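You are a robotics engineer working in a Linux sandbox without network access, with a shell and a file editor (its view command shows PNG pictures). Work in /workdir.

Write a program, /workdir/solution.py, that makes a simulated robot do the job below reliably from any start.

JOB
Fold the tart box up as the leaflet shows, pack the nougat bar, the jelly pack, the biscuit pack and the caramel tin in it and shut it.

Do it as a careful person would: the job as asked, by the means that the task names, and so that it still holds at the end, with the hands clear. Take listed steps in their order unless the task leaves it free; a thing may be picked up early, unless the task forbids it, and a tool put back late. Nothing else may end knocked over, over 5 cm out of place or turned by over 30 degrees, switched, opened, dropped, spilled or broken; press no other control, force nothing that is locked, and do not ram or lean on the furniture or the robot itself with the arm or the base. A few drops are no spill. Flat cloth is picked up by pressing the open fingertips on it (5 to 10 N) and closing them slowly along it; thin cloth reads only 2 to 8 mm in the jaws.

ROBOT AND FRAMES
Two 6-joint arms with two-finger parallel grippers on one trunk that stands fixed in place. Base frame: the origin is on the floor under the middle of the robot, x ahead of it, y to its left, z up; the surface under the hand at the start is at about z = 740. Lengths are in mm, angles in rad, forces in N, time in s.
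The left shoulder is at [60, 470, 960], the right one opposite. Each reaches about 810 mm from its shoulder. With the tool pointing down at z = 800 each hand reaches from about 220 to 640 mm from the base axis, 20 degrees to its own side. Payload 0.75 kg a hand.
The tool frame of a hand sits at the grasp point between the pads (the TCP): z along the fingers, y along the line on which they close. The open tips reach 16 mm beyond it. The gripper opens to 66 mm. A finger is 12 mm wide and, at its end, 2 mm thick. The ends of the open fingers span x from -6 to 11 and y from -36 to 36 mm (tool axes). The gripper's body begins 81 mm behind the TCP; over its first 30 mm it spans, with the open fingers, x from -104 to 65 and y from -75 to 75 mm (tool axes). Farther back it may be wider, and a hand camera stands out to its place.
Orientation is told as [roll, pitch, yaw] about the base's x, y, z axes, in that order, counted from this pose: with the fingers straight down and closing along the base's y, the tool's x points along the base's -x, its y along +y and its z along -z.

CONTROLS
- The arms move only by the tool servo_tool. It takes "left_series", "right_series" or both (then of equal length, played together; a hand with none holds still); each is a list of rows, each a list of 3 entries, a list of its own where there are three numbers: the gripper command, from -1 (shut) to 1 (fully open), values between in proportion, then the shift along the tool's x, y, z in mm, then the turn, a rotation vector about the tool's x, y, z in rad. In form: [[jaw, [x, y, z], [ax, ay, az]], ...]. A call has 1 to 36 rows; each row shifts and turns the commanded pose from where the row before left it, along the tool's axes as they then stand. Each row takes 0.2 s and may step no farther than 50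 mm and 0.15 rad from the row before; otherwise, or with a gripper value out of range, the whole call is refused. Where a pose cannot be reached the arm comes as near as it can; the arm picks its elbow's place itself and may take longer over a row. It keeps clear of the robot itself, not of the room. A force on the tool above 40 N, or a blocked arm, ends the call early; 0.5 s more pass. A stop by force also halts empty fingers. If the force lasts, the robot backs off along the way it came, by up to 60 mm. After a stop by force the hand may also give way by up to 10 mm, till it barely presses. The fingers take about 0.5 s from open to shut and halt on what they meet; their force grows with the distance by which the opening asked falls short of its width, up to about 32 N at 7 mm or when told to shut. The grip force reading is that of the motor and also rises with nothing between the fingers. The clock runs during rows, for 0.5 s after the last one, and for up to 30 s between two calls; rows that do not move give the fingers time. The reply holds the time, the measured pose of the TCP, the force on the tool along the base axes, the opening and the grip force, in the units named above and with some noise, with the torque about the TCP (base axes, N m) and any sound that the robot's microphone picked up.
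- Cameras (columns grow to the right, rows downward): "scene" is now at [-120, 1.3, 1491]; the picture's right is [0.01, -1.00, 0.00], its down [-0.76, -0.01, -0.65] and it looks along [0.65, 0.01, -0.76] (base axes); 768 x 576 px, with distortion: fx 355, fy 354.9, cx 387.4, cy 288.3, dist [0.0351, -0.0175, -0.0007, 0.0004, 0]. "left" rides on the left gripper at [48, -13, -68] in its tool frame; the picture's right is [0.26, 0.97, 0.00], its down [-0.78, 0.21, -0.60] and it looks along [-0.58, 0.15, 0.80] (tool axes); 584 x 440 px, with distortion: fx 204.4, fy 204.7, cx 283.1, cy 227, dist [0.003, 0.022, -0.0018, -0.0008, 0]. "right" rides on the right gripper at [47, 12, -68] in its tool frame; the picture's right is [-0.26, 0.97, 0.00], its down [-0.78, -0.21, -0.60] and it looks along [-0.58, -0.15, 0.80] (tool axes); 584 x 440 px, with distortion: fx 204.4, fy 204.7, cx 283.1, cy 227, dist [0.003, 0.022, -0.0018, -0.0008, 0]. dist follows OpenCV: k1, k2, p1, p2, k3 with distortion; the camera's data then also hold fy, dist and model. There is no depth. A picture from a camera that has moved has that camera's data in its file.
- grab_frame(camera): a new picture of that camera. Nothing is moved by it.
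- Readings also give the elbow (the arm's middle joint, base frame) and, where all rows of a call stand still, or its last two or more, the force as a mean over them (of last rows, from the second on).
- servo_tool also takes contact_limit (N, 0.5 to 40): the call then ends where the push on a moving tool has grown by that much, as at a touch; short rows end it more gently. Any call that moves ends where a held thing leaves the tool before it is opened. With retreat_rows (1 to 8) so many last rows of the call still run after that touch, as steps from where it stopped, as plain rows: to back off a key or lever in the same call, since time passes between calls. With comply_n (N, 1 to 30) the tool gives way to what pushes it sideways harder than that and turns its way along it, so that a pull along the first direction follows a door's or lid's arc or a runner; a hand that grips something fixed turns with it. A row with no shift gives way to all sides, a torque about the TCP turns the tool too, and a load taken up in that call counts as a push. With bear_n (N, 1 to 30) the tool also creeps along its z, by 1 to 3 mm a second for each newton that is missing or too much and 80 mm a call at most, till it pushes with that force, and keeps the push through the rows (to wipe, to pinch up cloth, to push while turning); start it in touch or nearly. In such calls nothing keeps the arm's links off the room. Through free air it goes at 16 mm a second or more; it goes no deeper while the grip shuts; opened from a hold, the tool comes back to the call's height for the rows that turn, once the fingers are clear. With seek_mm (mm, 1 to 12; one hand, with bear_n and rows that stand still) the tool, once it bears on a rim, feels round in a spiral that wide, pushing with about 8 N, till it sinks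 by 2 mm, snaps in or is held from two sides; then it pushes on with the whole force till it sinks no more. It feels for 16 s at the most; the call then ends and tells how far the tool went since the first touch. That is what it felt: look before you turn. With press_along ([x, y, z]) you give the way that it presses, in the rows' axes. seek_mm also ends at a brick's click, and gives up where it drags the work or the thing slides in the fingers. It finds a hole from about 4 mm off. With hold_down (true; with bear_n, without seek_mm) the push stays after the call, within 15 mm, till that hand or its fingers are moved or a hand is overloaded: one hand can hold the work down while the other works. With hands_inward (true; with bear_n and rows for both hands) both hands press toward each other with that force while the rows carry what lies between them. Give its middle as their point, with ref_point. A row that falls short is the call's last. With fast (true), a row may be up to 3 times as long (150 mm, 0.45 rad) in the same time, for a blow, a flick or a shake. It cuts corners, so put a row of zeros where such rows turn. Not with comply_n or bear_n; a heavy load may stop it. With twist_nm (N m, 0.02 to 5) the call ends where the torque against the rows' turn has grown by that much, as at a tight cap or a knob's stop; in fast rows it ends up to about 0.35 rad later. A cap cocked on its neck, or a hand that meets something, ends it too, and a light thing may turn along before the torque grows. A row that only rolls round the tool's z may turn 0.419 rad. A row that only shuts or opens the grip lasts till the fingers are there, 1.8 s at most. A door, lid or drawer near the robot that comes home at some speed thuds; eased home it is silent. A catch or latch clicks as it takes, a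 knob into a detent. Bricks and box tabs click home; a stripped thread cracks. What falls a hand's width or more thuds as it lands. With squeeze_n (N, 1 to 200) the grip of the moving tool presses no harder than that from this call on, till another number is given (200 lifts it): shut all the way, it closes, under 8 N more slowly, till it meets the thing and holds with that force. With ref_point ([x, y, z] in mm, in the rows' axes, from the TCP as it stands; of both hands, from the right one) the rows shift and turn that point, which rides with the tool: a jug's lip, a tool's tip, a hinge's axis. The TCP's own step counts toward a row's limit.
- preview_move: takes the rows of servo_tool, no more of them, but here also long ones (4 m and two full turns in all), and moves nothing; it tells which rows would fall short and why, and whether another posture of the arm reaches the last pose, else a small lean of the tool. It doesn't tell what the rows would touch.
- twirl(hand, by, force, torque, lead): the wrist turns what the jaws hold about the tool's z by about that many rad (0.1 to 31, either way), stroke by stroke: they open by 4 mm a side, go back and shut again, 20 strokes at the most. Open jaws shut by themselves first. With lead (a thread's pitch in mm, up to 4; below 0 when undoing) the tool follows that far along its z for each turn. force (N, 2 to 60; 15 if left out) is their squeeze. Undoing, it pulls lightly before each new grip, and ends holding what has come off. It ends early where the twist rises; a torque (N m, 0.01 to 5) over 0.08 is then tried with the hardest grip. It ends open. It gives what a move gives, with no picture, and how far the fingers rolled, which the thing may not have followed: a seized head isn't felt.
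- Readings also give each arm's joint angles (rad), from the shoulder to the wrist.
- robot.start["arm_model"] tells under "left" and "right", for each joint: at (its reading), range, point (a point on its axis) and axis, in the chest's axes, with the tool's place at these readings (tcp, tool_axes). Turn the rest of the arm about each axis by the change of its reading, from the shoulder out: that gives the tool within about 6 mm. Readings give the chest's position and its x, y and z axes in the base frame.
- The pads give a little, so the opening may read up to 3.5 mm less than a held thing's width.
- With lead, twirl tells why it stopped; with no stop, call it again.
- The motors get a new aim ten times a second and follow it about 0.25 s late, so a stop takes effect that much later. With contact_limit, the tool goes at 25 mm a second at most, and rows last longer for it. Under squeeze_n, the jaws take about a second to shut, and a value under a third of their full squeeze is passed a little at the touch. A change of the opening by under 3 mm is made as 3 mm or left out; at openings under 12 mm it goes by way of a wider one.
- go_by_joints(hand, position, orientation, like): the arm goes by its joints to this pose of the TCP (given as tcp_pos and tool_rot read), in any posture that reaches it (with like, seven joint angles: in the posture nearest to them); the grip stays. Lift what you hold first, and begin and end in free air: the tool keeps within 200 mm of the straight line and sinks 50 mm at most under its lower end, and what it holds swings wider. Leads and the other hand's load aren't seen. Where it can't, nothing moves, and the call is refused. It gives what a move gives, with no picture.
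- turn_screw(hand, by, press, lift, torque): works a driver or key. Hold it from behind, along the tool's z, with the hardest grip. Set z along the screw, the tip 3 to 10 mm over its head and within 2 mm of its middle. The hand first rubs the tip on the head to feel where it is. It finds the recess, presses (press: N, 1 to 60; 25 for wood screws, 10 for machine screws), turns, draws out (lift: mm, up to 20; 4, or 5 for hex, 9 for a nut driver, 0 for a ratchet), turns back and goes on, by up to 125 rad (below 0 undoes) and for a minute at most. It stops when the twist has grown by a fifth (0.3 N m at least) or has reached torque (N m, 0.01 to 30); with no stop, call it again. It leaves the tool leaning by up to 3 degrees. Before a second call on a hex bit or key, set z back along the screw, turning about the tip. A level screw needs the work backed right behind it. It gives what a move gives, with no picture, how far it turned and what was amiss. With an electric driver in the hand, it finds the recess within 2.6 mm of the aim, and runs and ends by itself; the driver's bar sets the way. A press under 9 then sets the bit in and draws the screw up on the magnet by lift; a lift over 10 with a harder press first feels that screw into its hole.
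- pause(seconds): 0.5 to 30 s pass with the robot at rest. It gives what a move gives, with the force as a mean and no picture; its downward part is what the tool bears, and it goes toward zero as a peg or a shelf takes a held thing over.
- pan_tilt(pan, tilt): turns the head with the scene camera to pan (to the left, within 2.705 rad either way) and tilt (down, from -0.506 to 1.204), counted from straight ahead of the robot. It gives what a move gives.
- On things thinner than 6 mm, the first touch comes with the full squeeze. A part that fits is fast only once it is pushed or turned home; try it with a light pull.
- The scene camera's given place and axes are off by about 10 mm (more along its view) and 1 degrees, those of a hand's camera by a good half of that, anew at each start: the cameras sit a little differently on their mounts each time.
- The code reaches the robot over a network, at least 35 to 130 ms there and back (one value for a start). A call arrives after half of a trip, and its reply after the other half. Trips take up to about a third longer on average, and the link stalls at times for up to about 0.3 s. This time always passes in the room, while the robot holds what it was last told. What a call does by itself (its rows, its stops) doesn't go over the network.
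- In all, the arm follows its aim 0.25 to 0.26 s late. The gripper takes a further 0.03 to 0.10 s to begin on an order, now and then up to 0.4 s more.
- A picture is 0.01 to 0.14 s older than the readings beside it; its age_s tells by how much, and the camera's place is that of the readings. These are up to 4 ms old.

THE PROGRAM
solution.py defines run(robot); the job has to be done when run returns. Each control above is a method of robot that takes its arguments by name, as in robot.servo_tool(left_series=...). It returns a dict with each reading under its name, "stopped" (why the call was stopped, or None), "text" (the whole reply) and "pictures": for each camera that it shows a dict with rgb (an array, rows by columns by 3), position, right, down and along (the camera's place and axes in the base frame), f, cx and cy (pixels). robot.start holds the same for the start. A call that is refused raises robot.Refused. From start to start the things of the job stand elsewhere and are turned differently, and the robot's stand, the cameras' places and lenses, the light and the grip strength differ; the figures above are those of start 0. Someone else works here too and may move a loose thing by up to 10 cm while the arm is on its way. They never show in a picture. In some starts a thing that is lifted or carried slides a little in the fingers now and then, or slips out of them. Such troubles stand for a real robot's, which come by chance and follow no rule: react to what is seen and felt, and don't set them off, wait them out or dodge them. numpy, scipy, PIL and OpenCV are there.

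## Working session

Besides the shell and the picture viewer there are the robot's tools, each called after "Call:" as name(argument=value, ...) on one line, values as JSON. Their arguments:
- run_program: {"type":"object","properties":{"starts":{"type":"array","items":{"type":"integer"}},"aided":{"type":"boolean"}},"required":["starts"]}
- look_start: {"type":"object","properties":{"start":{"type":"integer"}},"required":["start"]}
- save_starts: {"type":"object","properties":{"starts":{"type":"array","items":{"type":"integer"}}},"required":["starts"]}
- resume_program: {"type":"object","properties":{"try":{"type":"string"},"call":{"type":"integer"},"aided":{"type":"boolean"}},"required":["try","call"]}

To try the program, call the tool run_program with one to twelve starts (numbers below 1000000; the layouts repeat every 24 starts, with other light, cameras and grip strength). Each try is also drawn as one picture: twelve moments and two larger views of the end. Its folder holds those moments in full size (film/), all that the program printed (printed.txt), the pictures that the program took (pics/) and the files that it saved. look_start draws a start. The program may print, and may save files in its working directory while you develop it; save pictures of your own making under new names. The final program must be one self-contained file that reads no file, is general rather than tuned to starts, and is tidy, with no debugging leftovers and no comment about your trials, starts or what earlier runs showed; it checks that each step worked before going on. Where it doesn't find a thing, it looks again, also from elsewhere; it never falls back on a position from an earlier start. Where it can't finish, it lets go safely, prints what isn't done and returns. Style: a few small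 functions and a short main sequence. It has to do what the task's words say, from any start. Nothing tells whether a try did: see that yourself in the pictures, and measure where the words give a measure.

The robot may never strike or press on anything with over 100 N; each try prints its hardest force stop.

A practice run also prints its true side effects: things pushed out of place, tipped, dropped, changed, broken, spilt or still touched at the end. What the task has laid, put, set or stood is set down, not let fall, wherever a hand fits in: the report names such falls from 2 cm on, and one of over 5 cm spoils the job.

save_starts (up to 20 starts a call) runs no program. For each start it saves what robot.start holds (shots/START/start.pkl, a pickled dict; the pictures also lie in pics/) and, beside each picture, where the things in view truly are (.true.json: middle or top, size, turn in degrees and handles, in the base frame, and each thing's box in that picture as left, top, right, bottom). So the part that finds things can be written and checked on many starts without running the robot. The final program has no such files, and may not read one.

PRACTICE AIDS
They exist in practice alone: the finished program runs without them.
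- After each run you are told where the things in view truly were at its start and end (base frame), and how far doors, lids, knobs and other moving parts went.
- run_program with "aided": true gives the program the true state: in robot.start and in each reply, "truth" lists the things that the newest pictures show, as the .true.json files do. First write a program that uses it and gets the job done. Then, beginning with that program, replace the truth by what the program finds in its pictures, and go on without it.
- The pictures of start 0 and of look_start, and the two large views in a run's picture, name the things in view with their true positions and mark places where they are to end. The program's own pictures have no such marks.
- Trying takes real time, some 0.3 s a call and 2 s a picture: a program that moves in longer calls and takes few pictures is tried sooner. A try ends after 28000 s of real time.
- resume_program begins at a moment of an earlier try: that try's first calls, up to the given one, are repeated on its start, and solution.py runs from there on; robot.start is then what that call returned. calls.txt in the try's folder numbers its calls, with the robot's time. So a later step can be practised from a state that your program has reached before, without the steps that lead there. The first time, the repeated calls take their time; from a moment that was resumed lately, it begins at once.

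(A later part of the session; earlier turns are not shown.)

```bash
cd /workdir/dev; cat src/f_things.py src/g_moves.py
```

```text
# ---------------------------------------------------------------- the things to pack

class Thing:
    """A thing to pack: its footprint, how its colour is told (0 to 1), and its place in the box."""

    def __init__(self, name, length, width, tint, slot):
        self.name, self.length, self.width, self.tint, self.slot = name, length, width, tint, slot
        self.packed = False
        self.pose = None                         # x, y and the direction of its length
        corners = [(cos(a) * width / 2, sin(a) * width / 2) for a in range(0, 360, 20)]
        self.corners = vec(*corners if length == width else both_halves((width / 2, -length / 2), (width / 2, length / 2)))

    def at(self, height):
        return vec(*self.pose[:2], TABLE + height)

    def find(self, view, middle=(510, 0), extent=(290, 640)):
        """Looks for it within an extent around a middle, then more closely where it seems to be; tells if it is there."""
        for cell, step in ((4, 15), (1.5, 4)):
            grid = ground(*np.transpose([np.subtract(middle, extent) - 70, np.add(middle, extent) + 70]), cell, 9)
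            colours, sight = view.colours(view.project(grid)), vec(*middle, TABLE) - view.position
            tint = np.clip(self.tint(colours), 0, 1)
            usual = np.minimum(cv2.medianBlur(np.uint8(tint * 255), int(60 / cell) * 2 + 1) / 255, .65)
            seen = np.maximum(tint - usual, 0) / (1 - usual)
            headings = range(0, 1 if self.length == self.width else 180, step)
            score, pose = match_shape(grid, seen, [self.corners], headings, 12, 4, sight[:2] / sight[2] * 9)
            middle, extent = pose[:2], (10, 10)
        self.score = score
        if score > .2:
            self.pose = pose
        return score > .2


def tinted(rule, dim=40):
    """Applies a rule to the shares of red, green and blue, which fade where the picture is dim."""
    return lambda colours: rule(*colours / (colours.sum(0) + dim))


def things_to_pack():
    green = tinted(lambda r, g, b: (g - np.maximum(r, b) - .015) / .05)
    pink = tinted(lambda r, g, b: np.minimum(r - g - .015, b - g + .025) / .04)
    blue = tinted(lambda r, g, b: (b - np.maximum(r, g) - .02) / .05)
    orange = tinted(lambda r, g, b: np.minimum(r - b, np.minimum(3 * (g - b), 6 * (r - g))) / .19, 400)
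    return [Thing('jelly pack', 65, 45, green, (-41, 39)), Thing('nougat bar', 85, 28, pink, (15, 32)),
            Thing('biscuit pack', 62, 48, blue, (-40, -39)), Thing('caramel tin', 51, 51, orange, (37, -46))]


# ---------------------------------------------------------------- moves on the box

def persist(rig, what, done, step, review, tries=3):
    """Repeats a step until the review after it shows it done. After a mishap the working hand backs out first."""
    for _ in range(tries):
        if done():
            return
        try:
            if rig.anchor and not rig.anchor[1].pinning:
                hold(*rig.anchor)
            step()
        except Failed as trouble:
            print(f'Trying again to {what}: {trouble}')
            for arm in rig.arms:
                if not arm.pinning:
                    arm.back_out()
        review()
    if not done():
        raise Failed(f'could not {what}')


def overview(box, arm, panels):
    """Pictures from the head and from a hand, which first goes over the panel's crease unless it is holding something."""
    if not arm.pinning:
        end = np.sign(box.way(0, 1)[1]) * arm.side
        p = box.at(0, end * max([105] + [end * PANELS[panel][1][1] + 20 for panel in panels[:1]]), 115)
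        arm.travel(p, arm.pointer(p, 10, box.way(0, end)), 66)
    return [arm.rig.view(arm.rig.head), arm.rig.view(arm)]


def look(box, arm, *panels):
    """Measures where the box lies now and how far these panels are folded."""
    survey(box, overview(box, arm, panels), panels)


def hold(box, arm, spot, lean, force):
    """Pins the box to the table with the fingertips, leaning to the arm's own end, while the other hand keeps clear."""
    arm.rig.anchor, p = (box, arm, spot, lean, force), box.at(*spot)
    R = arm.pointer(p, lean, box.way(0, 1) * np.sign(box.way(0, 1)[1]) * arm.side)
    for other in arm.rig.arms:
        if other is not arm:
            other.park()
    for part in (1, .8, .6):
        arm.travel(p, R, 4, 100)
        try:
            arm.go((p + UP * 9,), (p + UP * 3,), (p,), (None, None, None, -UP * force * part), step=22)
            while np.linalg.norm(arm.force) > 31 and arm.load[2] < -10:
                arm.go((None, None, None, arm.load[:3] + UP * 4), ())
            arm.pinning = True
            return
        except Failed:
            continue
    raise Failed('could not hold the box down')


class Section:
    """An upright plane across a crease: u counts outward from the crease, z up from the table."""

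    def __init__(self, box, arm, crease, out):
        self.origin, self.out = box.at(*crease), box.way(*out)
        along = np.cross(UP, self.out)
        self.housing = along * np.sign(along @ (self.origin - arm.shoulder))
        self.pitch, self.bias = 0, np.zeros(3)

    def within_reach(self, arm):
        """Leans the tool along the crease as far as the arm's reach asks."""
        while self.pitch < 25:
            p, R, _, _ = self.way(0, 22, 30, -3, 0)
            if np.linalg.norm(p - R[:, 2] * WRIST - arm.shoulder) < 588:
                break
            self.pitch += 1
        return self

    def way(self, finger, u, z, tilt, width, press=0, push=0, short=0):
        """The waypoint that has the inner finger (-1), the outer one (1) or their middle (0) at (u, z), pointing
        outward by tilt; it presses down and pushes inward, and the jaws are told to shut by 'short' more."""
        across = self.out * cos(tilt) + UP * sin(tilt)
        along = (self.out * sin(tilt) - UP * cos(tilt)) * cos(self.pitch) + self.housing * sin(self.pitch)
        to_finger, force = across * width / 2 * finger, self.bias - UP * press - self.out * push
        return (self.origin + self.out * u + UP * (z + 5 * sin(self.pitch)) - to_finger,
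                attitude(along, across, self.housing), max(0, width - short), np.r_[force, np.cross(to_finger, force)])

    def roll(self, inset, tilt, *rest, **more):
        """The waypoint that has the inner finger standing on the card, this far inside the crease."""
        return self.way(-1, -inset, THICKNESS + 2 * max(0, sin(tilt)), tilt, *rest, **more)

    def inset(self, arm):
        p, R = arm.pose
        return (self.origin - p) @ self.out + abs(R[:, 1] @ self.out) * arm.width / 2


def rim(length, angle):
    """Where a raised panel's lower rim lies, from the crease on the card's face."""
    return vec(length * cos(angle) + 1.5 * sin(angle), length * sin(angle) - 1.5 * cos(angle) - 1.5)


def span(length, inset, tilt, bite):
    """The jaws' width as they tilt about the inner finger with the panel's rim on the outer one."""
    places = rim(length, np.arange(0, 170, .2)).T + vec(inset, 0)
    lifted = places @ vec(-sin(tilt), cos(tilt)) >= bite
    return places[lifted.argmax()] @ vec(cos(tilt), sin(tilt)) if lifted.any() else 20


# The stages of a stroke: tilt, squeeze, inward push and downward press.
FLAT_STROKE = ((1, 10, 7, 22), (5, 12, 9, 22), (10, 13, 10, 22), (20, 12, 10, 22), (36, 9, 6, 15))
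RAISED_STROKE = ((20, 9, 5, 14), (45, 6, 4, 12))


def stroke(arm, section, length, angle, more=0):
    """Levers a panel up: the inner finger stands inside the crease, and the outer one lifts the rim.
    It pushes inward by 'more' than usual, and eases off where it drags the box."""
    radial, flat = unit((section.origin - arm.shoulder) * LEVEL), angle < 8
    stages = FLAT_STROKE if flat else RAISED_STROKE
    inset, tilt, press = min(62 - rim(length, angle)[0], 22), -3, stages[0][3]
    p, R, _, _ = section.roll(inset, tilt, 66)
    arm.travel(p, R, 66, 70)
    arm.go((p + UP * 9,), (p + UP * 3,), (p,), section.roll(inset, tilt, 66, press - 4), step=22)
    width, bite = vec((cos(tilt), sin(tilt)), (-sin(tilt), cos(tilt))) @ (rim(length, angle) + (inset, 0))
    arm.go(section.roll(inset, tilt, width - 1, press, short=8), (), squeeze_n=8)
    section.bias = (radial * 7 - UP * 8) * np.clip(3 * radial @ section.out, 0, 1)
    for next_tilt, squeeze, push, press in stages:
        slack, standing = arm.width - span(length, inset, tilt, bite), section.inset(arm)
        arm.go(*[section.roll(standing, t, span(length, inset, t, bite) + slack, press, push + more, 9)
                 for t in np.linspace(tilt, next_tilt, 4)[1:]], angle=3, step=5, squeeze_n=squeeze)
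        tilt, more = next_tilt, more - np.clip(section.inset(arm) - standing - 1.5, 0, 4)
        if flat and arm.grip < 1:
            break
    section.bias = np.zeros(3)
    if angle > 27:
        standing, widths = section.inset(arm), np.linspace(arm.width, 2, int(arm.width / 4) + 2)[1:]
        arm.go(*[section.roll(min(standing, max(3, (w - 2) / cos(tilt))), tilt, w, 8, short=4) for w in widths], (),
               squeeze_n=25)
    standing, width = section.inset(arm), arm.width
    parts = np.linspace(0, 1, int(max((66 - width) / 4.5, tilt / 5)) + 2)
    arm.go(*[section.roll(standing + 3 * k, tilt * (1 - k), width + (66 - width) * k, 5) for k in parts],
           (section.roll(standing + 3, 0, 66)[0] + UP * 70, None, None, NO_LOAD), squeeze_n=200)


def crease_of(box, arm, panel):
    """The section across a panel's crease, and how far the panel reaches out from it."""
    _, crease, out, corners = PANELS[panel]
    return Section(box, arm, crease, out).within_reach(arm), max(np.subtract(corners, crease) @ out)


def lever_up(box, arm, panel, angle):
    """Strokes a flat panel up until it stays at this angle or more."""
    pushes = iter(range(0, 30, 3))
    persist(arm.rig, f'raise the {panel}', lambda: box[panel] >= angle,
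            lambda: stroke(arm, *crease_of(box, arm, panel), box[panel], next(pushes) if box[panel] < 4 else 0),
            lambda: look(box, arm, panel), 9)


def set_crease(box, arm, panel, least, angle):
    """Presses a raised panel over, each time a little farther, until it stands upright by itself."""
    angles = iter(range(angle, 180, 4))
    persist(arm.rig, f'crease the {panel}', lambda: box[panel] > least,
            lambda: press_over(box, arm, panel, next(angles)), lambda: look(box, arm, panel))


def press_over(box, arm, panel, angle):
    """Bends a raised panel far inward and keeps it at that angle for a while, so that it springs back less."""
    section, length = crease_of(box, arm, panel)

    def along(a):
        return section.out * cos(a) + UP * sin(a)

    def spot(a):
        radius = length - np.interp(a, (90, 135), (9, 17))
        return section.origin + section.housing * 15 + UP * 2 + along(a) * radius - along(a + 90) * 4.7

    start, push, shift = min(55, box[panel] - 18), 4, 0
    outside = spot(start) + section.out * 12
    arm.travel(outside, arm.pointer(outside, 36, -section.housing), 0)
    arm.go((outside,), *[(spot(a),) for a in np.linspace(start, angle - 8, 9)], step=10)
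    for _ in range(10):
        arm.go((spot(angle) + along(angle) * shift, None, None, along(angle + 90) * push), ())
        miss = spot(angle) - arm.pose[0]
        if miss @ along(angle + 90) < 1:
            break
        push, shift = min(push + min(miss @ along(angle + 90), 4), 24), np.clip(shift + .4 * miss @ along(angle), -10, 10)
    arm.rig.wait(9)
    arm.go((spot(angle - 10), None, None, NO_LOAD), *[(spot(a),) for a in np.linspace(angle - 20, 60, 6)], step=15)
    arm.rise()


def swing_ear(box, arm, x, y, start, end):
    """Sweeps an ear far inward and holds it there for a while; x and y tell the corner. The outer finger's pad
    pushes low down, as a push higher up would tip the side over and dig the ear into the card."""
    def way(a, z=13):
        p = box.at(x * (68 - 47 * sin(a) + 4 * cos(a)), y * (88.2 + 47 * cos(a) + 4 * sin(a)), z)
        return p, arm.pointer(p, 40, box.way(0, y))

    arm.travel(*way(start), 40)
    arm.go(way(start, 50), way(start))
    arm.go(*[way(a) for a in np.linspace(start, end, 16)[1:]], step=12)
    arm.rig.wait(8)
    arm.go(*[way(a) for a in (135, 120, 100, 80, 60)], way(50, 93))


def nudge_side(box, arm, x, start, end):
    """Pushes a raised side by its rim, with the fingertips going from one distance from the middle to another."""
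    p = box.at(x * start, -45, 38)
    arm.travel(p, arm.pointer(p, 30, box.way(0, -1)), 0)
    arm.go((p,), (box.at(x * end, -45, 38),), (), (p,), step=10)
    arm.rise()


def roll_front(box, arm):
    """Sweeps the front wall up from under the inner wall, rolls that over the ears and pinches the two together."""
    way = Section(box, arm, (0, -91.6), (0, -1)).way
    p, R, _, _ = way(1, 120, 2, -36, 0)
    arm.travel(p, R, 0)
    arm.go((p + UP * 10,), (p,), way(1, 102, 2, -36, 0), step=15)
    sweep = [(a, np.interp(a, (32, 72), (98, 84))) for a in range(8, 73, 8)]
    arm.go(*[way(-1, r * cos(a) + 2, 3 + r * sin(a), a * .08 - 36, 0) for a, r in sweep], step=10)
    arm.go(*[way(-1, 28 - 18 * k, 83 + 6 * k, -30, 58 * k) for k in np.linspace(0, 1, 9)[1:]])
    over = (-8, 92, -30, 58), (-22, 88, -30, 58), (-35, 79, -30, 58), (-45, 66, -28, 62), (-49, 54, -22, 64)
    arm.go(*[way(-1, *stage, 2) for stage in over], step=6, angle=4)
    down = (-48, 41, -12, 60), (-42, 29, -5, 51), (-34, 20, 0, 41), (-26, 14, 0, 32), (-18, 11, 0, 23)
    arm.go(*[way(-1, *stage, 6, -4) for stage in down], step=5, angle=4)
    for u, width in ((-14, 17), (-10, 10), (-10, 10), (-10, 10)):
        arm.go(way(-1, u, 12, 0, width, -2, -8, short=17), (), ())
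        if width == 10 and arm.width < 9.5:
            break
    arm.go(way(-1, -9, 12, 0, 10, short=10), (), way(-1, -9, 5, 0, 10, 22, short=10), (), (), squeeze_n=11)
    arm.go((), (), squeeze_n=6)
    arm.go(way(0, -3, 8, 0, 30), (), (), way(0, -3, 90, 0, 30), squeeze_n=200)


def press_tabs(box, arm, force):
    """Presses on the rolled wall, so that its tabs click into the base."""
    way = Section(box, arm, (0, -91.6), (0, -1)).way
    arm.travel(*way(0, -5, 75, 0, 0)[:3], 75)
    arm.go(way(0, -5, 60, 0, 0), way(0, -5, 55, 0, 0), *[step for part in (.3, .65, 1)
                                                         for step in (way(0, -5, 54, 0, 0, force * part), (), ())])
    arm.rise()


def lift_lid(box, arm):
    """Lifts the lid by its flap until the back wall's crease gives, so that a finger fits under it."""
    way, flap = Section(box, arm, (0, 91.6), (0, 1)).way, box['flap'] + 3

    def grip(a, width, give=0, up=24):
        slope = a + flap - give
        return way(0, 223.2 * cos(a) + up * cos(slope), 1.5 + 223.2 * sin(a) + up * sin(slope), slope - 90, width)

    arm.travel(*grip(0, 30, up=70)[:3])
    arm.go(grip(0, 30, up=70), grip(0, 30), grip(0, 0), (), ())
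    arm.go(*[grip(a, 0, a / 2) for a in np.linspace(0, 50, 8)[1:]], step=12)
    arm.rig.wait(4)
    arm.go(*[grip(a, 0, a / 2 * (a - 13) / 37) for a in np.linspace(50, 13, 5)[1:]], step=12)
    arm.go(grip(13, 50), (), (), grip(13, 50, up=80))


def lower_lid(box, arm):
    """Sweeps the back wall up and the lid over until it is ajar, then keeps both there with the open jaws."""
    way = Section(box, arm, (0, 91.6), (0, 1)).way

    def on_lid(a, r, width=0, tilt=-38):
        off = 1.5 if width else 3.5
        return way(-1, off * cos(a) - r * sin(a), 52.4 + r * cos(a) + off * sin(a), tilt, width, 300 / r * sin(a), 300 / r * cos(a))

    arm.travel(*way(-1, 250, 14, -38, 0)[:3], 110)
    arm.go(way(-1, 250, 14, -38, 0), way(-1, 205, 14, -38, 0))
    arm.go(*[way(-1, 205 * cos(a) + 3 * sin(a), 1.5 + 205 * sin(a), -38, 0) for a in range(10, 91, 10)])
    arm.go(on_lid(6, 150), on_lid(14, 145), *[on_lid(a, 150 - a * .7) for a in range(22, 63, 8)], step=15)
    arm.go(on_lid(61, 90, 0, -22), on_lid(61, 75, 66, -20), on_lid(61, 48, 66, -20), on_lid(62, 48, 66), step=8)
    arm.go(on_lid(62, 48, 60), ())
    arm.pinning = True


def tuck_flap(box, arm):
    """Takes the lid's front corner in the open jaws, folds the flap in behind the front wall and pushes the lid down."""
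    way = Section(box, arm, (0, 93), (0, -1)).way

    def jaws(ajar, back, tilt, width, press=0):
        r = 173.2 - back
        return way(-1, r * cos(ajar) - 1.5 * sin(ajar), 52.3 + r * sin(ajar) + 1.5 * cos(ajar), ajar + tilt, width, press)

    p, arm.pinning, arm.rig.anchor = box.at(0, -88.5, 56), False, None
    if arm.goal[0][2] < TABLE + 70:
        arm.go((None, None, None, NO_LOAD), (p + box.way(0, -15, 10),), (p + box.way(0, -45, 30),))
    arm.go((p + box.way(0, -45, 135),))
    arm.go(jaws(45, 10, -55, 66), jaws(39, 15, -50, 66), jaws(33, 20, -45, 66), jaws(26, 20, -40, 66), step=12)
    arm.go(jaws(25, 28, -40, 52), jaws(24, 35, -37, 36.5), (), step=5)
    arm.go(*[jaws(ajar, 35, -37, 36.5) for ajar in (18, 13, 10.5)], step=6)
    arm.go(jaws(10, 35, -25, 48), jaws(10, 35, -18, 66), step=6)
    arm.go(jaws(4, 35, -15, 66, 3), jaws(1, 35, -15, 66, 4), jaws(.5, 35, -15, 66, 6), step=6)
    arm.rig.wait(8)
    arm.go(jaws(1, 35, -15, 66), (arm.goal[0] + box.way(0, -10, 60),), step=10)


def leave_lid(box, arm):
    p = arm.goal[0]
    arm.go((p + box.way(0, 10, 5), None, 66, NO_LOAD), (p + box.way(0, 50, 70),))
    arm.pinning = False
```

```bash
cd /workdir/dev; cat src/h_pack.py src/z_main.py
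```

```text
# ---------------------------------------------------------------- making room, and packing

def work_place(box):
    """Where both arms reach every crease: square to the robot, a little towards the front wall's side."""
    lid_side = np.sign(box.way(0, 1)[1])
    return Box((418, -85 * lid_side, box.pose[2] + (90 * lid_side - box.pose[2] + 180) % 360 - 180))


def drag_blank(box, front, back, place):
    """Slides the blank to its place under both hands, which go a little farther as it lags behind them."""
    spots = {front: -110, back: 130}

    def ways(arm, poses, z):
        return [(p, arm.pointer(p, 15, vec(0, arm.side, 0))) for p in (Box(pose).at(0, spots[arm], z) for pose in poses)]

    for arm in spots:
        arm.travel(*ways(arm, [box.pose], 0)[0], 40, 70)
    rig, poses = front.rig, box.pose + np.outer(np.linspace(0, 1.27, 8)[1:], place.pose - box.pose)
    rig.play({arm: arm.line(ways(arm, [box.pose], 15) + ways(arm, [box.pose], 5) + [(None, None, None, -UP * 8)], 12) for arm in spots})
    rig.play({arm: arm.line([way for pose in poses for way in ways(arm, [pose], 5)], 40) for arm in spots})
    rig.play({arm: arm.line([(None, None, None, NO_LOAD)] + ways(arm, poses[-1:], 90)) for arm in spots})


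def track_blank(rig, box):
    """Finds the flat blank anew with the hands out of the way."""
    rig.park()
    view = rig.view(rig.head)
    found = find_blank(view)
    if not found:
        raise Failed('the blank is out of sight')
    box.pose[:] = found.pose
    for reach in (5, 3, 2):
        adjust([box.outline_term(view, reach)], [(box.pose, box.pose.copy(), vec(10, 10, 3))], .7)


def in_the_way(p, boxes):
    """Whether a thing at p would hinder the work on a box that lies at any of these places."""
    return any(abs(x) < 200 and -290 < y < 425 for x, y, _ in (box.local(p) for box in boxes))


def handy(arm, p, margin=0):
    return 300 - margin < p[0] < 525 + margin and 260 - margin < np.linalg.norm((p - arm.shoulder) * LEVEL) < 570 + margin


def nearer_arm(rig, p):
    return min(rig.arms, key=lambda arm: np.linalg.norm(p - arm.shoulder))


def free_spot(view, arm, thing, others, boxes):
    """The nearest clear piece of table that is handy and out of the way, by a path that passes the other things."""
    def cost(spot):
        path = np.linspace(thing.at(0), spot, 20)
        near = [np.linalg.norm(path - other.at(0), axis=1) for other in others]
        bare = is_table(view.colours(view.project(spot + vec(*[(45 * cos(a), 45 * sin(a), 0) for a in range(0, 360, 30)]))))
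        return (np.linalg.norm(spot - thing.at(0)) + 100 * (1 - bare.mean()) * (np.linalg.norm(spot - thing.at(0)) > 90)
                + sum(10 * max(0, 80 - gaps.min()) + 10 * max(0, 110 - gaps[-1]) for gaps in near)
                + 100 * sum(abs(x) < 165 and -230 < y < 385 for x, y, _ in boxes[0].local(path)) + 1000 * in_the_way(spot, boxes))
    return min((vec(x, arm.side * y, TABLE) for x in range(370, 491, 30) for y in range(380, 521, 35)), key=cost)


def slide(arm, thing, spot):
    """Slides a thing over the table under two fingertips."""
    def way(p, z):
        lean = np.clip((np.linalg.norm((p - arm.shoulder) * LEVEL) - 400) / 8, 0, 35)
        return p + UP * (z + 5 * sin(lean)), arm.pointer(p, lean)

    start = thing.at(0)
    arm.travel(*way(start, 18), 16, 70)
    arm.go(way(start, 28), way(start, 21), way(start, 18), (None, None, None, -UP * 4), step=20)
    arm.go(*[way(p, 18) for p in np.linspace(start, spot, 6)[1:]], step=20)
    arm.go((None, None, None, NO_LOAD), way(spot, 90))


def locate(rig, thing):
    """Looks for a thing from the head, and else from each hand over its side of the table. Returns the picture."""
    view = rig.view(rig.head)
    if thing.find(view):
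        return view
    for x, y in ((400, 60), (400, 300), (500, 450)):
        for arm in rig.arms:
            p = vec(x, arm.side * y, TABLE + 190)
            arm.travel(p, arm.pointer(p), 66)
            view = rig.view(arm)
            arm.park()
            if thing.find(view, p[:2], (170, 170)):
                return view
    raise Failed(f'the {thing.name} was not found')


def make_room(rig, things, boxes):
    """Brings every thing within easy reach and out of the blank's way."""
    def misplaced():
        return [thing for thing in things
                if in_the_way(thing.at(0), boxes) or not handy(nearer_arm(rig, thing.at(0)), thing.at(0))]

    def step():
        thing = misplaced()[0]
        arm = nearer_arm(rig, thing.at(0))
        slide(arm, thing, free_spot(rig.view(rig.head), arm, thing, [t for t in things if t is not thing], boxes))

    def review():
        rig.park()
        for thing in things:
            locate(rig, thing)

    review()
    persist(rig, 'make room', lambda: not misplaced(), step, review, 12)


def above(arm, thing, height, lean):
    """The waypoint over a thing from which the jaws close across its width; near the shoulder it cannot lean."""
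    p, radial = thing.at(height), (thing.at(0) - arm.shoulder) * LEVEL
    along = unit(radial) if thing.length == thing.width else vec(cos(thing.pose[2]), sin(thing.pose[2]), 0)
    return p, arm.pointer(p, np.clip((np.linalg.norm(radial) - 320) / 7, 0, lean), -along * np.sign(along @ radial))


def pick(arm, thing, lean):
    """Takes a thing gently by its sides, after a close look that shows it still where it was."""
    for _ in range(4):
        expected = thing.at(0)
        arm.travel(*above(arm, thing, 95, lean), 66)
        if not thing.find(arm.rig.view(arm), expected[:2], (110, 110)):
            raise Failed(f'the {thing.name} is gone')
        if np.linalg.norm(thing.at(0) - expected) < 20:
            break
    arm.go(*[above(arm, thing, height, lean) for height in (50, 25, 6)], step=15)
    arm.go((None, None, min(66, thing.width + 14)), ())
    for _ in range(6):
        before = arm.width
        arm.go((None, None, 0), (), (), (), squeeze_n=4)
        if arm.width > before - .5:
            break
    check_grip(arm, thing)


def check_grip(arm, thing):
    if not -7 < arm.width - thing.width < 5:
        raise Failed(f'the {thing.name} is not in the fingers')


def carry_in(box, arm, thing):
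    """Picks a thing up, carries it over the walls, sets it down in its slot and lets go."""
    p = box.at(thing.slot[0], 2 + thing.slot[1] * np.sign(box.way(0, 1)[1]), THICKNESS + 5)
    away = box.way(0, 1) * np.sign(box.way(0, 1)[1]) * arm.side
    lean = next(a for a in range(40) if a == 39 or np.linalg.norm((p - arm.shoulder) * LEVEL + away * WRIST * sin(a)) < 575)
    pick(arm, thing, lean)
    arm.carrying = True
    arm.travel(p, attitude(-away * sin(lean) - UP * cos(lean), np.cross(UP, away), -away), 0, 72)
    check_grip(arm, thing)
    arm.go((p + UP * 20,), (p,), step=12)
    check_grip(arm, thing)
    arm.carrying = False
    arm.go((None, None, arm.width + 9), (), (), (p + UP * 90,), step=15, squeeze_n=200)
    arm.go((None, None, 66))
    thing.packed = thing.find(arm.rig.view(arm), p[:2], (15, 15)) and np.linalg.norm((thing.at(0) - p) * LEVEL) < 20


def pack(rig, box, thing, things):
    """Only a thing that was set down in its slot counts as packed, not one that fell there."""
    def step():
        if abs(box.local(thing.at(0))[:2]).max() > 85 and not handy(nearer_arm(rig, thing.at(0)), thing.at(0), 25):
            make_room(rig, [other for other in things if not other.packed], [box])
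        carry_in(box, nearer_arm(rig, thing.at(0)), thing)

    def review():
        rig.park()
        survey(box, [rig.view(rig.head)])
        if not thing.packed:
            locate(rig, thing)

    locate(rig, thing)
    persist(rig, f'pack the {thing.name}', lambda: thing.packed, step, review, 6)


# ---------------------------------------------------------------- the job

class Job:
    """The steps in the leaflet's order. 'front' is the arm on the front wall's side, 'back' the one on the lid's."""

    def __init__(self, robot):
        self.rig, self.things = Rig(robot), things_to_pack()
        self.box = self.front = self.back = None

    def find_the_blank(self):
        rig = self.rig
        rig.park()
        for pan, tilt in ((0, .95), (.2, .85), (-.2, 1.05)):
            rig.call('pan_tilt', pan=pan, tilt=tilt)
            view = rig.view(rig.head)
            balance([view])
            self.box = find_blank(view)
            if self.box:
                self.front, self.back = sorted(rig.arms, key=lambda arm: arm.side * self.box.way(0, 1)[1])
                return calibrate(rig, self.box, GLANCES[:8], 110, (80, 50, 30, 15, 6, 3))
        raise Failed('the blank was not found')

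    def lay_out_the_work(self):
        rig, box, place = self.rig, self.box, work_place(self.box)
        make_room(rig, self.things, [Box(pose) for pose in np.linspace(box.pose, place.pose, 4)])
        persist(rig, 'lay the blank square', lambda: (abs(box.pose - work_place(box).pose) < (6, 10, 3)).all(),
                lambda: drag_blank(box, self.front, self.back, work_place(box)), lambda: track_blank(rig, box), 6)
        calibrate(rig, box, GLANCES, 50, (15, 6, 3, 3))

    def fold_the_sides_up(self):
        box, arm = self.box, self.front
        hold(box, self.back, (0, 175, 5), 35, 25)
        look(box, arm)
        for side in ('near side', 'far side'):
            lever_up(box, arm, side, 55)
        hold(box, self.back, (0, 26, 5), 40, 21)
        look(box, arm, 'near side', 'far side')
        for side in ('near side', 'far side'):
            set_crease(box, arm, side, 86, 150)

    def fold_the_ears_in(self):
        box = self.box

        def fold(arm, end, y, least, farthest):
            for where, x in (('far', 1), ('near', -1)):
                ear = f'{where} {end} ear'
                persist(self.rig, f'fold the {ear} in', lambda: box[ear] > least,
                        lambda: swing_ear(box, arm, x, y, box[ear] - 20, farthest + 8 * (box[ear] > 60)),
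                        lambda: look(box, arm, ear, where + ' side'))

        for x in (-1, 1):                        # leaning outward, the sides lift their ears over the card's edge
            nudge_side(box, self.front, x, 66, 92)
        look(box, self.front, 'near side', 'far side')
        fold(self.front, 'front', -1, 80, 145)
        hold(box, self.front, (0, -20, 5), 38, 22)
        look(box, self.back)
        fold(self.back, 'back', 1, 86, 153)

    def roll_the_front_wall(self):
        rig, box, arm = self.rig, self.box, self.front
        hold(box, self.back, (0, 35, 5), 38, 22)
        look(box, arm, 'near side', 'far side')
        persist(rig, 'lift the inner wall', lambda: box['inner wall'] > 7,
                lambda: stroke(arm, Section(box, arm, (0, -142.5), (0, -1)), 57.2, 0), lambda: look(box, arm, 'inner wall'), 4)
        for x in (1, -1):
            nudge_side(box, arm, x, 118, 91)
        look(box, arm, 'near side', 'far side')
        roll = 'front wall', 'wall top', 'inner wall'
        forces = iter((24, 24, 28, 28, 31))

        def rolled():
            return box['front wall'] > 80 and box['wall top'] + box['inner wall'] > 150

        persist(rig, 'roll the front wall over and click its tabs home', lambda: rolled() and rig.clicks >= 2 and box['wall top'] > 80,
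                lambda: press_tabs(box, arm, next(forces)) if rolled() else roll_front(box, arm),
                lambda: look(box, arm, *roll), 5)

    def fold_the_wings_and_the_flap_up(self):
        box, arm = self.box, self.back
        hold(box, self.front, (0, 65, 5), 35, 22)
        look(box, arm)
        for wing in ('near wing', 'far wing'):
            lever_up(box, arm, wing, 55)
            set_crease(box, arm, wing, 86, 154)
        lever_up(box, arm, 'flap', 62)

    def pack_the_things(self):
        self.rig.park()
        for thing in self.things:
            pack(self.rig, self.box, thing, self.things)

    def shut_the_lid(self):
        rig, box, front, back = self.rig, self.box, self.front, self.back

        def attempt():
            hold(box, front, (0, -88.5, 56), 33, 23)
            look(box, back, 'flap')
            persist(rig, 'lift the lid', lambda: 51 * sin(box['back wall']) + 173 * sin(box['back wall'] + box['lid']) > 20,
                    lambda: lift_lid(box, back), lambda: look(box, back, 'flap', 'back wall', 'lid'))
            lower_lid(box, back)
            look(box, back, 'back wall', 'lid')
            persist(rig, 'tuck the flap in', shut, lambda: tuck_flap(box, front), lambda: look(box, front, 'lid', 'back wall'))

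        def shut():
            return box['back wall'] > 80 and box['back wall'] + box['lid'] > 176

        def review():
            if back.pinning:
                leave_lid(box, back)
            rig.park()
            rig.wait(10)
            look(box, front, 'lid', 'back wall')
            rig.park()

        look(box, front)
        persist(rig, 'shut the lid', shut, attempt, review, 2)


STEPS = (Job.find_the_blank, Job.lay_out_the_work, Job.fold_the_sides_up, Job.fold_the_ears_in, Job.roll_the_front_wall,
         Job.fold_the_wings_and_the_flap_up, Job.pack_the_things, Job.shut_the_lid)
```

```bash
cd /workdir/dev; cat hook.py; cat ../solution.py; cat lg.sh mk.sh ed.py; ls; ls ../runs | tail -20
```

```text
"""Development only: truth, logging and resume points around main.py."""
import sys,pickle,glob,os,time,traceback; sys.path.insert(0,'/workdir/dev')
import main
from main import *
np.set_printoptions(precision=1,suppress=True,linewidth=220)
MID={'':(0,0),'back wall':(0,117.3),'front wall':(0,-117.3),'inner wall':(0,-174.6),'lid':(0,229.2),'lid flap':(0,336.7),'wall top':(0,-146.2),'left back ear':(-112,116.7),'right back ear':(112,116.7),'left front ear':(-112.1,-117.5),'right front ear':(112.1,-117.5),'left lid wing':(-101.9,232.7),'right lid wing':(101.9,232.7),'left side':(-112.2,0),'right side':(112.2,0)}
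class G: T={}; fresh={}; n=0; t=0; out=None; views=[]
def log(*a):
    if G.out is None: G.out=open('log.txt','w',buffering=1)
    print(f'[{G.n} {G.t:.0f}s]',*a,file=G.out)
def true_pose(T=None,fresh=None):
    T=T or G.T; fresh=fresh or G.fresh; b=T['tart box']; a=[];w=[]
    for k,m in MID.items():
        t=fresh.get(('tart box '+k).strip())
        if t and (not k or t['centre'][2]<743 and all(abs(T.get('tart box '+j,{}).get('now',0))<3 for j in MID if j and (j==k or (j[-4:]=='side' and k.endswith('ear') and j[0]==k[0])))): a.append(m); w.append(t['centre'][:2])
    a=np.array(a,float);w=np.array(w)
    if len(a)<3: return vec(*b['centre'][:2],b['yaw']+90)
    a0=a-a.mean(0); b0=w-w.mean(0); yaw=np.degrees(np.arctan2((a0[:,0]*b0[:,1]-a0[:,1]*b0[:,0]).sum(),(a0*b0).sum()))
    return vec(*(w.mean(0)-np.array([[cos(yaw),-sin(yaw)],[sin(yaw),cos(yaw)]])@a.mean(0)),yaw+90)
def tname(box,name):
    near,far=('left','right') if box.way(0,1)[1]>0 else ('right','left')
    return 'tart box '+name.replace('near',near).replace('far',far).replace('wing','lid wing').replace('flap','lid flap')
def true_angles(box,T=None): return np.array([(T or G.T).get(tname(box,n),{}).get('now',0.) for n in NAMES])
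def off(box): d=box.pose-true_pose(); d[2]=(d[2]+180)%360-180; return d
def state(box):
    b=G.T.get('tart box'); sh=lambda k:''.join(w[0] for w in k.split()).replace('fw','fw' if 'wall' in k else 'fW') if ' ' in k else k
    if not b: return ''
    return f"box {b['centre'][0]:.0f},{b['centre'][1]:.0f},{b['centre'][2]:.0f} {b['yaw']:.0f} t{b['tilt']} "+' '.join(f"{sh(n)}{'=' if tname(box,n) in G.fresh else '~'}{a:.0f}" for n,a in zip(NAMES,true_angles(box)) if abs(a)>.9)
_call=Rig.call
def call(s,control,**a):
    G.n+=1; r=_call(s,control,**a); G.t=r.get('time_s',G.t); G.reply=r
    if 'truth' in r: G.fresh={t['name']:t for t in r['truth']}; G.T.update(G.fresh)
    ex=[l[:170] for l in r.get('text','').split('\n') if not l.startswith(('time_s','left_','right_','chest','head pan','stops so far')) and 'joints allow' not in l and l and 'left_tcp_pos' in r and 'picture' not in l]
    if ex: log('  !!',ex)
    return r
Rig.call=call
def save(tag,rig,*things):
    robot,rig.robot=rig.robot,None
    pickle.dump((rig,things,G.T,G.n),open(tag+'.pkl','wb')); rig.robot=robot; log('SAVED',tag)
def load(robot,tag,*runs):
    """Finds the saved state that belongs to this resumed start."""
    for run in runs:
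        for f in glob.glob(f'/workdir/runs/{run}*/{tag}.pkl'):
            rig,things,T,n=pickle.load(open(f,'rb'))
            if all(np.linalg.norm(a.reading[0]-robot.start[a.name+'_tcp_pos'])<1.5 for a in rig.arms):
                rig.robot=robot; G.T,G.n=T,n; G.fresh=dict(T); return (rig,*things)
    rig.robot=robot; G.T,G.n=T,n; G.fresh=dict(T); log('state differs')
    for a in rig.arms: a.read(robot.start); a.restart(True)
    return (rig,*things)
def pack_view(v):
    return dict(jpg=cv2.imencode('.png',np.clip(v.rgb+.5,0,255).astype(np.uint8))[1],name=v.owner.name,position=v.position,axes=v.axes,focal=v.focal,centre=v.centre,dist=v.dist,gains=v.owner.gains.copy())
def to_mine(p):
    """A true pose in the program's own frame."""
    t0,m0=G.T['_gauge']; d=m0[2]-t0[2]; return vec(*(m0[:2]+np.array([[cos(d),-sin(d)],[sin(d),cos(d)]])@(p[:2]-t0[:2])),p[2]+d)
def wrap(name,before=None,after=None):
    f=getattr(main,name)
    def g(*a,**k):
        if before: before(*a,**k)
        r=f(*a,**k)
        if after: after(r,*a,**k)
        return r
    setattr(main,name,g)
def _cal(m,rig,box,views,scene,reaches):
    if 'tart box' in G.T:
        t=true_pose(); t[2]=box.pose[2]-off(box)[2]; G.T['_gauge']=t,box.pose.copy()
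    log('fit',len(m),'%.2f'%np.median(abs(m)),[len(v) for v in views.values()],'off',off(box) if 'tart box' in G.T else '',*[np.r_[np.degrees(a.errors[:6]),a.errors[6:9]] for a in rig.arms])
wrap('fit_errors',after=_cal)
wrap('track_blank',after=lambda r,rig,box:log('blank',box.pose))
wrap('slide',before=lambda arm,t,spot:log('slide',t.name,t.pose,spot[:2]))
wrap('check_grip',before=lambda arm,t:log('grip',t.name,arm.width,arm.grip))
_find=Thing.find
def find(s,view,*a):
    ok=_find(s,view,*a); t=G.T.get(s.name)
    if view.owner.name!='scene' or not ok: log('find',s.name,view.owner.name,'%.2f'%s.score,s.pose if ok else None,'true',(to_mine(vec(*t['centre'][:2],t['yaw'])),t['centre'][2],t.get('tilt')) if t else '')
    return ok
Thing.find=find
_view=Rig.view
def view(s,o):
    v=_view(s,o); v.fresh=dict(G.fresh); return v
Rig.view=view
def find_rig(views): return G.job.rig
def truth_survey(box,views,panels=()):
    rig=G.job.rig; fresh={}
    for v in views: fresh.update(v.fresh)
    G.fresh=fresh; before=box.pose.copy(),box.angles.copy()
    p=to_mine(true_pose()); p[2]=box.pose[2]+(p[2]-box.pose[2]+180)%360-180
    if G.T['tart box']['tilt']<4: box.pose[:]=p
    box.angles[:]=true_angles(box)
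    record(box,views,panels,before,p,box.angles.copy()); log(state(box))
def record(box,views,panels,before,pose,angles):
    rig=G.job.rig; robot,rig.robot=rig.robot,None; st=pickle.dumps((rig,G.job,G.T)); rig.robot=robot
    pickle.dump(dict(state=st,views=[pack_view(v) for v in views],panels=panels,before=before,pose=pose,angles=angles,tilt=G.T.get('tart box',{}).get('tilt'),fresh=[tname(box,n) in G.fresh for n in NAMES]),open(f'look{G.n:03d}.pkl','wb'))
_stroke=main.stroke
def stroke(arm,S,length,angle,more=0):
    G.trace=[]
    try: _stroke(arm,S,length,angle,more)
    finally: log(f'stroke {angle:.0f} p{S.pitch}',' '.join(G.trace[2:-1])); G.trace=None
main.stroke=stroke; G.trace=None
_go=Arm.go
def go(s,*a,**k):
    _go(s,*a,**k)
    if G.trace is not None: G.trace.append(f'w{s.width:.0f}/g{s.grip:.0f}')
Arm.go=go
def _print(*a): log('PRINT',*a)
main.print=_print
def steps(job,first=0,last=99):
    G.job=job
    try:
        for k,step in list(enumerate(main.STEPS))[first:last+1]:
            log('==',step.__name__); step(job); save(f'after{k}',job.rig,job)
    except Exception as e:
        log('FAILED',repr(e),[f'{f.name}:{f.lineno}' for f in traceback.extract_tb(e.__traceback__)][1:]); print('FAILED',k,repr(e))
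def _gs(s): return {k:v for k,v in s.__dict__.items() if k!='tint'}
def _ss(s,d): s.__dict__.update(d); s.tint={t.name:t.tint for t in things_to_pack()}[s.name]
Thing.__getstate__=_gs; Thing.__setstate__=_ss
def traced(fn,box,names,pics=('scene',),split=True):
    """Runs fn with each waypoint as a call of its own, and logs the angles and the tracking error."""
    def go(s,*ways,**k):
        for part in ([(w,) for w in ways] if split else [ways]):
            _go(s,*part,**k); fresh={}; F=(vec(*G.reply[s.name+'_wrist_force'])@box.axes).round()
            for o in pics: s.rig.call('grab_frame',camera=s.name if o=='own' else o); fresh.update(G.fresh)
            a=true_angles(box); G.steps=getattr(G,'steps',0)+1
            if G.steps>getattr(G,'limit',999): raise Failed('limit')
            log(box.local(s.goal[0]).round(),'e',(box.local(s.pose[0])-box.local(s.goal[0])).round(),'w%.0f g%.0f'%(s.width,s.grip),'F',F,
                ' '.join(f"{a[NAMES.index(n)]:.0f}"+'~'*(tname(box,n) not in fresh) for n in names),'b',box.local(vec(*G.T['tart box']['centre']))[:2].round())
    old=Arm.go; Arm.go=go
    try: fn()
    finally: Arm.go=old
def load_look(robot,run,n):
    """Resumes at a look: the state saved with it."""
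    d=pickle.load(open(glob.glob(f'/workdir/runs/{run}*/look{n:03d}.pkl')[0],'rb'))
    rig,job,T=pickle.loads(d['state']); rig.robot=robot; G.T,G.n,G.job=T,n,job; G.fresh=dict(T)
    assert all(np.linalg.norm(a.reading[0]-robot.start[a.name+'_tcp_pos'])<12 for a in rig.arms),'wrong moment'
    return rig,job
wrap('hold',after=lambda r,box,arm,*a:log('pin',arm.load[2],np.round(arm.force),np.round(arm.pose[0]-arm.goal[0])))
_fc=Arm.find_command
def fc(s):
    _fc(s); s.after=3
Arm.find_command=fc
_tr=Arm.travel
def trv(s,*a):
    _tr(s,*a)
    if getattr(s,'after',0): s.after-=1; log('  e',s.name,np.round(s.pose[0]-s.goal[0]))
Arm.travel=trv
def trace(name,names,**k):
    f=getattr(main,name); setattr(main,name,lambda box,arm: traced(lambda:f(box,arm),box,names,**{'split':False,**k}))

def stroke_traced(box,arm,panel,fn=None,pics=True):
    S,L=crease_of(box,arm,panel); old=Arm.go
    def go(s,*ways,**k):
        _go(s,*ways,**k); p,R=s.pose; y=R[:,1]*np.sign(R[:,1]@S.out); f=lambda q:'%.1f,%.1f'%((q-S.origin)@S.out,q[2]-TABLE)
        F=vec(*s.force); t=''
        if pics: s.rig.call('grab_frame',camera=s.name); t='%.1f'%true_angles(box)[NAMES.index(panel)]
        log('in',f(p-y*s.width/2),'out',f(p+y*s.width/2),'along %.1f'%((p-S.origin)@S.housing),'tilt %.1f'%np.degrees(np.arcsin(y[2])),'g%.0f'%s.grip,'F',np.round([F@S.out,F@S.housing,F[2]]),t)
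    Arm.go=go
    try: (fn or _stroke)(arm,S,L,box[panel])
    finally: Arm.go=old

_po=main.press_over
def po(box,arm,panel,angle):
    g=Arm.go; tr=[]
    def go(s,*a,**k):
        g(s,*a,**k); tr.append('%.0f/%s'%(np.linalg.norm(s.load[:3]),','.join('%.0f'%v for v in box.local(s.pose[0])[::2])))
    Arm.go=go
    try: _po(box,arm,panel,angle)
    finally: Arm.go=g; log('press',panel,angle,len(tr),' '.join(tr[-4:-2]))
main.press_over=po
Arm.carrying=False
import sys; sys.path.insert(0,'/workdir/dev')
from hook import *
main.survey=truth_survey
def run(robot):
    rig,job=load_look(robot,'105_start7',326); box=job.box
    traced(lambda:roll_front(box,job.front),box,['front wall','wall top','inner wall','near side','far side'],pics=('scene','own'),split=False)
#!/bin/sh
# lg.sh RUN [from-pattern]: short log
for d in /workdir/runs/$1*; do echo "# $d" | sed 's/.*runs.//'; awk -v p="${2:-.}" '$0~p{f=1} f' $d/log.txt | grep -v "SAVED\|held thing left" | sed 's/ [0-9]*s\]/]/; s/  */ /g; s/np.float64//g; s/array//g; s/ (the readings.*//; s/,74[12] / /; s/ t0 / /' | python3 -c "
import sys,re
last={}
for l in sys.stdin:
    l=l.rstrip()
    if '] box ' in l:
        w=l.split(); keep=[]
        for t in w:
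            m=re.match(r'([A-Za-z]+)[=~](-?\d+)',t)
            if not m: keep.append(t)
            elif abs(last.get(m[1],0)-int(m[2]))>1: keep.append(t); last[m[1]]=int(m[2])
        l=' '.join(keep)
    print(l[:${3:-150}])
"; done
#!/bin/sh
cat /workdir/dev/src/[a-z]_*.py > /workdir/dev/main.py
def sub(f,a,b):
    f='/workdir/dev/src/'+f.replace('.py','')+'.py'; s=open(f).read(); assert s.count(a)==1,(f,a,s.count(a)); open(f,'w').write(s.replace(a,b))
def cut(f,a,b,new):
    f='/workdir/dev/src/'+f.replace('.py','')+'.py'; s=open(f).read(); i=s.index(a); j=s.index(b,i+1) if b else len(s); open(f,'w').write(s[:i]+new+s[j:])
__pycache__
blank.png
bundle.py
calib.pkl
core.py
dbg.py
dry.py
dry2.py
ed.py
exp_stroke.py
fing.py
fing2.py
fric.py
fric2.py
geo.py
hook.py
job.py
lg.sh
lib.py
main.py
mk.sh
mont.py
mot.py
pnp.pkl
pnp.py
pnp2.py
sheet.py
slide.pkl
src
st.py
stiff.py
t1.py
t2.py
t3.py
t4.py
t5.py
t_tin.py
vis.py
090_start0
091_start0
092_start0
093_start0
094_start19
094_start2
095_start19
096_start19
097_start2
098_start19
099_start19
100_start19
101_start19
102_start19
103_start19
104_start19
105_start2
105_start3
105_start5
105_start7
```

Call:
run_program(starts=[7], aided=true)

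```text
start 7: the program crashed; ended at 0 s after 0 calls; force stops 0; side effects: none; picture: runs/106_start7/film.png
truly, at the start (base frame, mm): tart box middle [447.0, -69.0, 741.0], turned 164.0 degrees; nougat bar middle [514.0, 347.0, 749.0], turned -58.0 degrees; tart box inside top [446.0, -70.0, 743.0], turned 164.0 degrees; jelly pack middle [620.0, 321.0, 749.0], turned -109.0 degrees; biscuit pack middle [566.0, -494.0, 749.0], turned -79.0 degrees; caramel tin middle [367.0, -515.0, 749.0], turned 131.0 degrees; tart box right front ear middle [372.0, 76.0, 741.0], turned to -0.0 degrees (shut 90.0, open 0.0); tart box right side middle [339.0, -37.0, 741.0], turned to -0.0 degrees (shut 90.0, open 0.0); tart box front wall middle [480.0, 44.0, 741.0], turned to -0.0 degrees (shut 90.0, open 0.0); tart box wall top middle [488.0, 72.0, 741.0], turned to -0.0 degrees (shut 90.0, open 0.0); tart box inner wall middle [496.0, 99.0, 741.0], turned to -0.0 degrees (shut 90.0, open 0.0); tart box back wall middle [414.0, -181.0, 741.0], turned to -0.0 degrees (shut 90.0, open 0.0); tart box lid middle [383.0, -289.0, 741.0], turned to 0.0 degrees (shut 90.0, open 0.0); tart box right back ear middle [307.0, -149.0, 741.0], turned to 0.0 degrees (shut 90.0, open 0.0); tart box right lid wing middle [284.0, -263.0, 741.0], turned to 0.0 degrees (shut 90.0, open 0.0); tart box left back ear middle [522.0, -212.0, 741.0], turned to 0.0 degrees (shut 90.0, open 0.0)
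truly, at the end (base frame, mm): tart box middle [447.0, -69.0, 741.0], turned 164.0 degrees; nougat bar middle [514.0, 347.0, 749.0], turned -58.0 degrees; tart box inside top [446.0, -70.0, 743.0], turned 164.0 degrees; jelly pack middle [620.0, 321.0, 749.0], turned -109.0 degrees; biscuit pack middle [566.0, -494.0, 749.0], turned -79.0 degrees; caramel tin middle [367.0, -515.0, 749.0], turned 131.0 degrees; tart box right front ear middle [372.0, 76.0, 741.0], turned to -0.0 degrees (shut 90.0, open 0.0); tart box right side middle [339.0, -37.0, 741.0], turned to -0.0 degrees (shut 90.0, open 0.0); tart box front wall middle [480.0, 44.0, 741.0], turned to -0.0 degrees (shut 90.0, open 0.0); tart box wall top middle [488.0, 72.0, 741.0], turned to -0.0 degrees (shut 90.0, open 0.0); tart box inner wall middle [496.0, 99.0, 741.0], turned to -0.0 degrees (shut 90.0, open 0.0); tart box back wall middle [414.0, -181.0, 741.0], turned to -0.0 degrees (shut 90.0, open 0.0); tart box lid middle [383.0, -289.0, 741.0], turned to 0.0 degrees (shut 90.0, open 0.0); tart box right back ear middle [307.0, -149.0, 741.0], turned to 0.0 degrees (shut 90.0, open 0.0); tart box right lid wing middle [284.0, -263.0, 741.0], turned to 0.0 degrees (shut 90.0, open 0.0); tart box left back ear middle [522.0, -212.0, 741.0], turned to 0.0 degrees (shut 90.0, open 0.0)
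truly, parts that move: tart box right front ear turns from 90 (shut) to 0 (open) degrees: -0 at the start, -0 to -0 on the way, -0 at the end; tart box right side turns from 90 (shut) to 0 (open) degrees: -0 at the start, -0 to -0 on the way, -0 at the end; tart box front wall turns from 90 (shut) to 0 (open) degrees: -0 at the start, -0 to -0 on the way, -0 at the end; tart box wall top turns from 90 (shut) to 0 (open) degrees: -0 at the start, -0 to -0 on the way, -0 at the end; tart box inner wall turns from 90 (shut) to 0 (open) degrees: -0 at the start, -0 to -0 on the way, -0 at the end; tart box back wall turns from 90 (shut) to 0 (open) degrees: -0 at the start, -0 to -0 on the way, -0 at the end; tart box lid turns from 90 (shut) to 0 (open) degrees: 0 at the start, 0 to 0 on the way, 0 at the end; tart box right back ear turns from 90 (shut) to 0 (open) degrees: 0 at the start, 0 to 0 on the way, 0 at the end
Traceback (most recent call last):
  File "solution.py", line 5, in run
    rig,job=load_look(robot,'105_start7',326); box=job.box
            ~~~~~~~~~^^^^^^^^^^^^^^^^^^^^^^^^
  File "/workdir/dev/hook.py", line 133, in load_look
    assert all(np.linalg.norm(a.reading[0]-robot.start[a.name+'_tcp_pos'])<12 for a in rig.arms),'wrong moment'
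           ~~~^^^^^^^^^^^^^^^^^^^^^^^^^^^^^^^^^^^^^^^^^^^^^^^^^^^^^^^^^^^^^^^^^^^^^^^^^^^^^^^^^^
AssertionError: wrong moment
```

Call:
resume_program(try="105_start7", call=326, aided=true)

```text
start 7: the program ran to its end; ended at 639 s after 31 calls; force stops 0; side effects: tart box is still touched; tart box left back ear is still touched; picture: runs/107_start7/film.png
truly, at the start (base frame, mm): tart box middle [447.0, -69.0, 741.0], turned 164.0 degrees; nougat bar middle [514.0, 347.0, 749.0], turned -58.0 degrees; tart box inside top [446.0, -70.0, 743.0], turned 164.0 degrees; jelly pack middle [620.0, 321.0, 749.0], turned -109.0 degrees; biscuit pack middle [566.0, -494.0, 749.0], turned -79.0 degrees; caramel tin middle [367.0, -515.0, 749.0], turned 131.0 degrees; tart box right front ear middle [372.0, 76.0, 741.0], turned to -0.0 degrees (shut 90.0, open 0.0); tart box right side middle [339.0, -37.0, 741.0], turned to -0.0 degrees (shut 90.0, open 0.0); tart box front wall middle [480.0, 44.0, 741.0], turned to -0.0 degrees (shut 90.0, open 0.0); tart box wall top middle [488.0, 72.0, 741.0], turned to -0.0 degrees (shut 90.0, open 0.0); tart box inner wall middle [496.0, 99.0, 741.0], turned to -0.0 degrees (shut 90.0, open 0.0); tart box back wall middle [414.0, -181.0, 741.0], turned to -0.0 degrees (shut 90.0, open 0.0); tart box lid middle [383.0, -289.0, 741.0], turned to 0.0 degrees (shut 90.0, open 0.0); tart box right back ear middle [307.0, -149.0, 741.0], turned to 0.0 degrees (shut 90.0, open 0.0); tart box right lid wing middle [284.0, -263.0, 741.0], turned to 0.0 degrees (shut 90.0, open 0.0); tart box left back ear middle [522.0, -212.0, 741.0], turned to 0.0 degrees (shut 90.0, open 0.0)
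truly, at the end (base frame, mm): tart box middle [397.0, 82.0, 741.0], turned -176.0 degrees; nougat bar middle [493.0, 371.0, 749.0], turned -56.0 degrees; tart box inside top [397.0, 80.0, 743.0], turned -176.0 degrees; jelly pack middle [488.0, 508.0, 749.0], turned -89.0 degrees; biscuit pack middle [486.0, -519.0, 749.0], turned -82.0 degrees; caramel tin middle [367.0, -515.0, 749.0], turned 131.0 degrees; tart box inner wall middle [389.0, 182.0, 799.0], turned to 63.8 degrees (shut 90.0, open 0.0); tart box wall top middle [387.0, 205.0, 785.0], turned to 38.9 degrees (shut 90.0, open 0.0); tart box left back ear middle [462.0, 0.0, 768.0], turned to 93.1 degrees (shut 90.0, open 0.0); tart box back wall middle [406.0, -35.0, 741.0], turned to 0.0 degrees (shut 90.0, open 0.0); tart box right back ear middle [345.0, -11.0, 767.0], turned to 89.5 degrees (shut 90.0, open 0.0); tart box front wall middle [388.0, 189.0, 762.0], turned to 51.5 degrees (shut 90.0, open 0.0); tart box left side middle [484.0, 89.0, 767.0], turned to 88.3 degrees (shut 90.0, open 0.0); tart box left front ear middle [447.0, 175.0, 768.0], turned to 88.7 degrees (shut 90.0, open 0.0); tart box right front ear middle [332.0, 166.0, 767.0], turned to 88.7 degrees (shut 90.0, open 0.0); tart box right side middle [310.0, 75.0, 767.0], turned to 89.1 degrees (shut 90.0, open 0.0)
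truly, parts that move: tart box right front ear turns from 90 (shut) to 0 (open) degrees: -0 at the start, -37.8 to 149.7 on the way, 88.7 at the end; tart box right side turns from 90 (shut) to 0 (open) degrees: -0 at the start, -0 to 149.1 on the way, 89.1 at the end; tart box front wall turns from 90 (shut) to 0 (open) degrees: -0 at the start, -0.1 to 90.5 on the way, 51.5 at the end; tart box wall top turns from 90 (shut) to 0 (open) degrees: -0 at the start, -1.1 to 71.1 on the way, 38.9 at the end; tart box inner wall turns from 90 (shut) to 0 (open) degrees: -0 at the start, -0 to 110.2 on the way, 63.8 at the end; tart box back wall turns from 90 (shut) to 0 (open) degrees: -0 at the start, -0 to 0.5 on the way, 0 at the end; tart box lid turns from 90 (shut) to 0 (open) degrees: 0 at the start, 0 to 0.1 on the way, -0 at the end; tart box right back ear turns from 90 (shut) to 0 (open) degrees: 0 at the start, -37.8 to 151.3 on the way, 89.5 at the end
```

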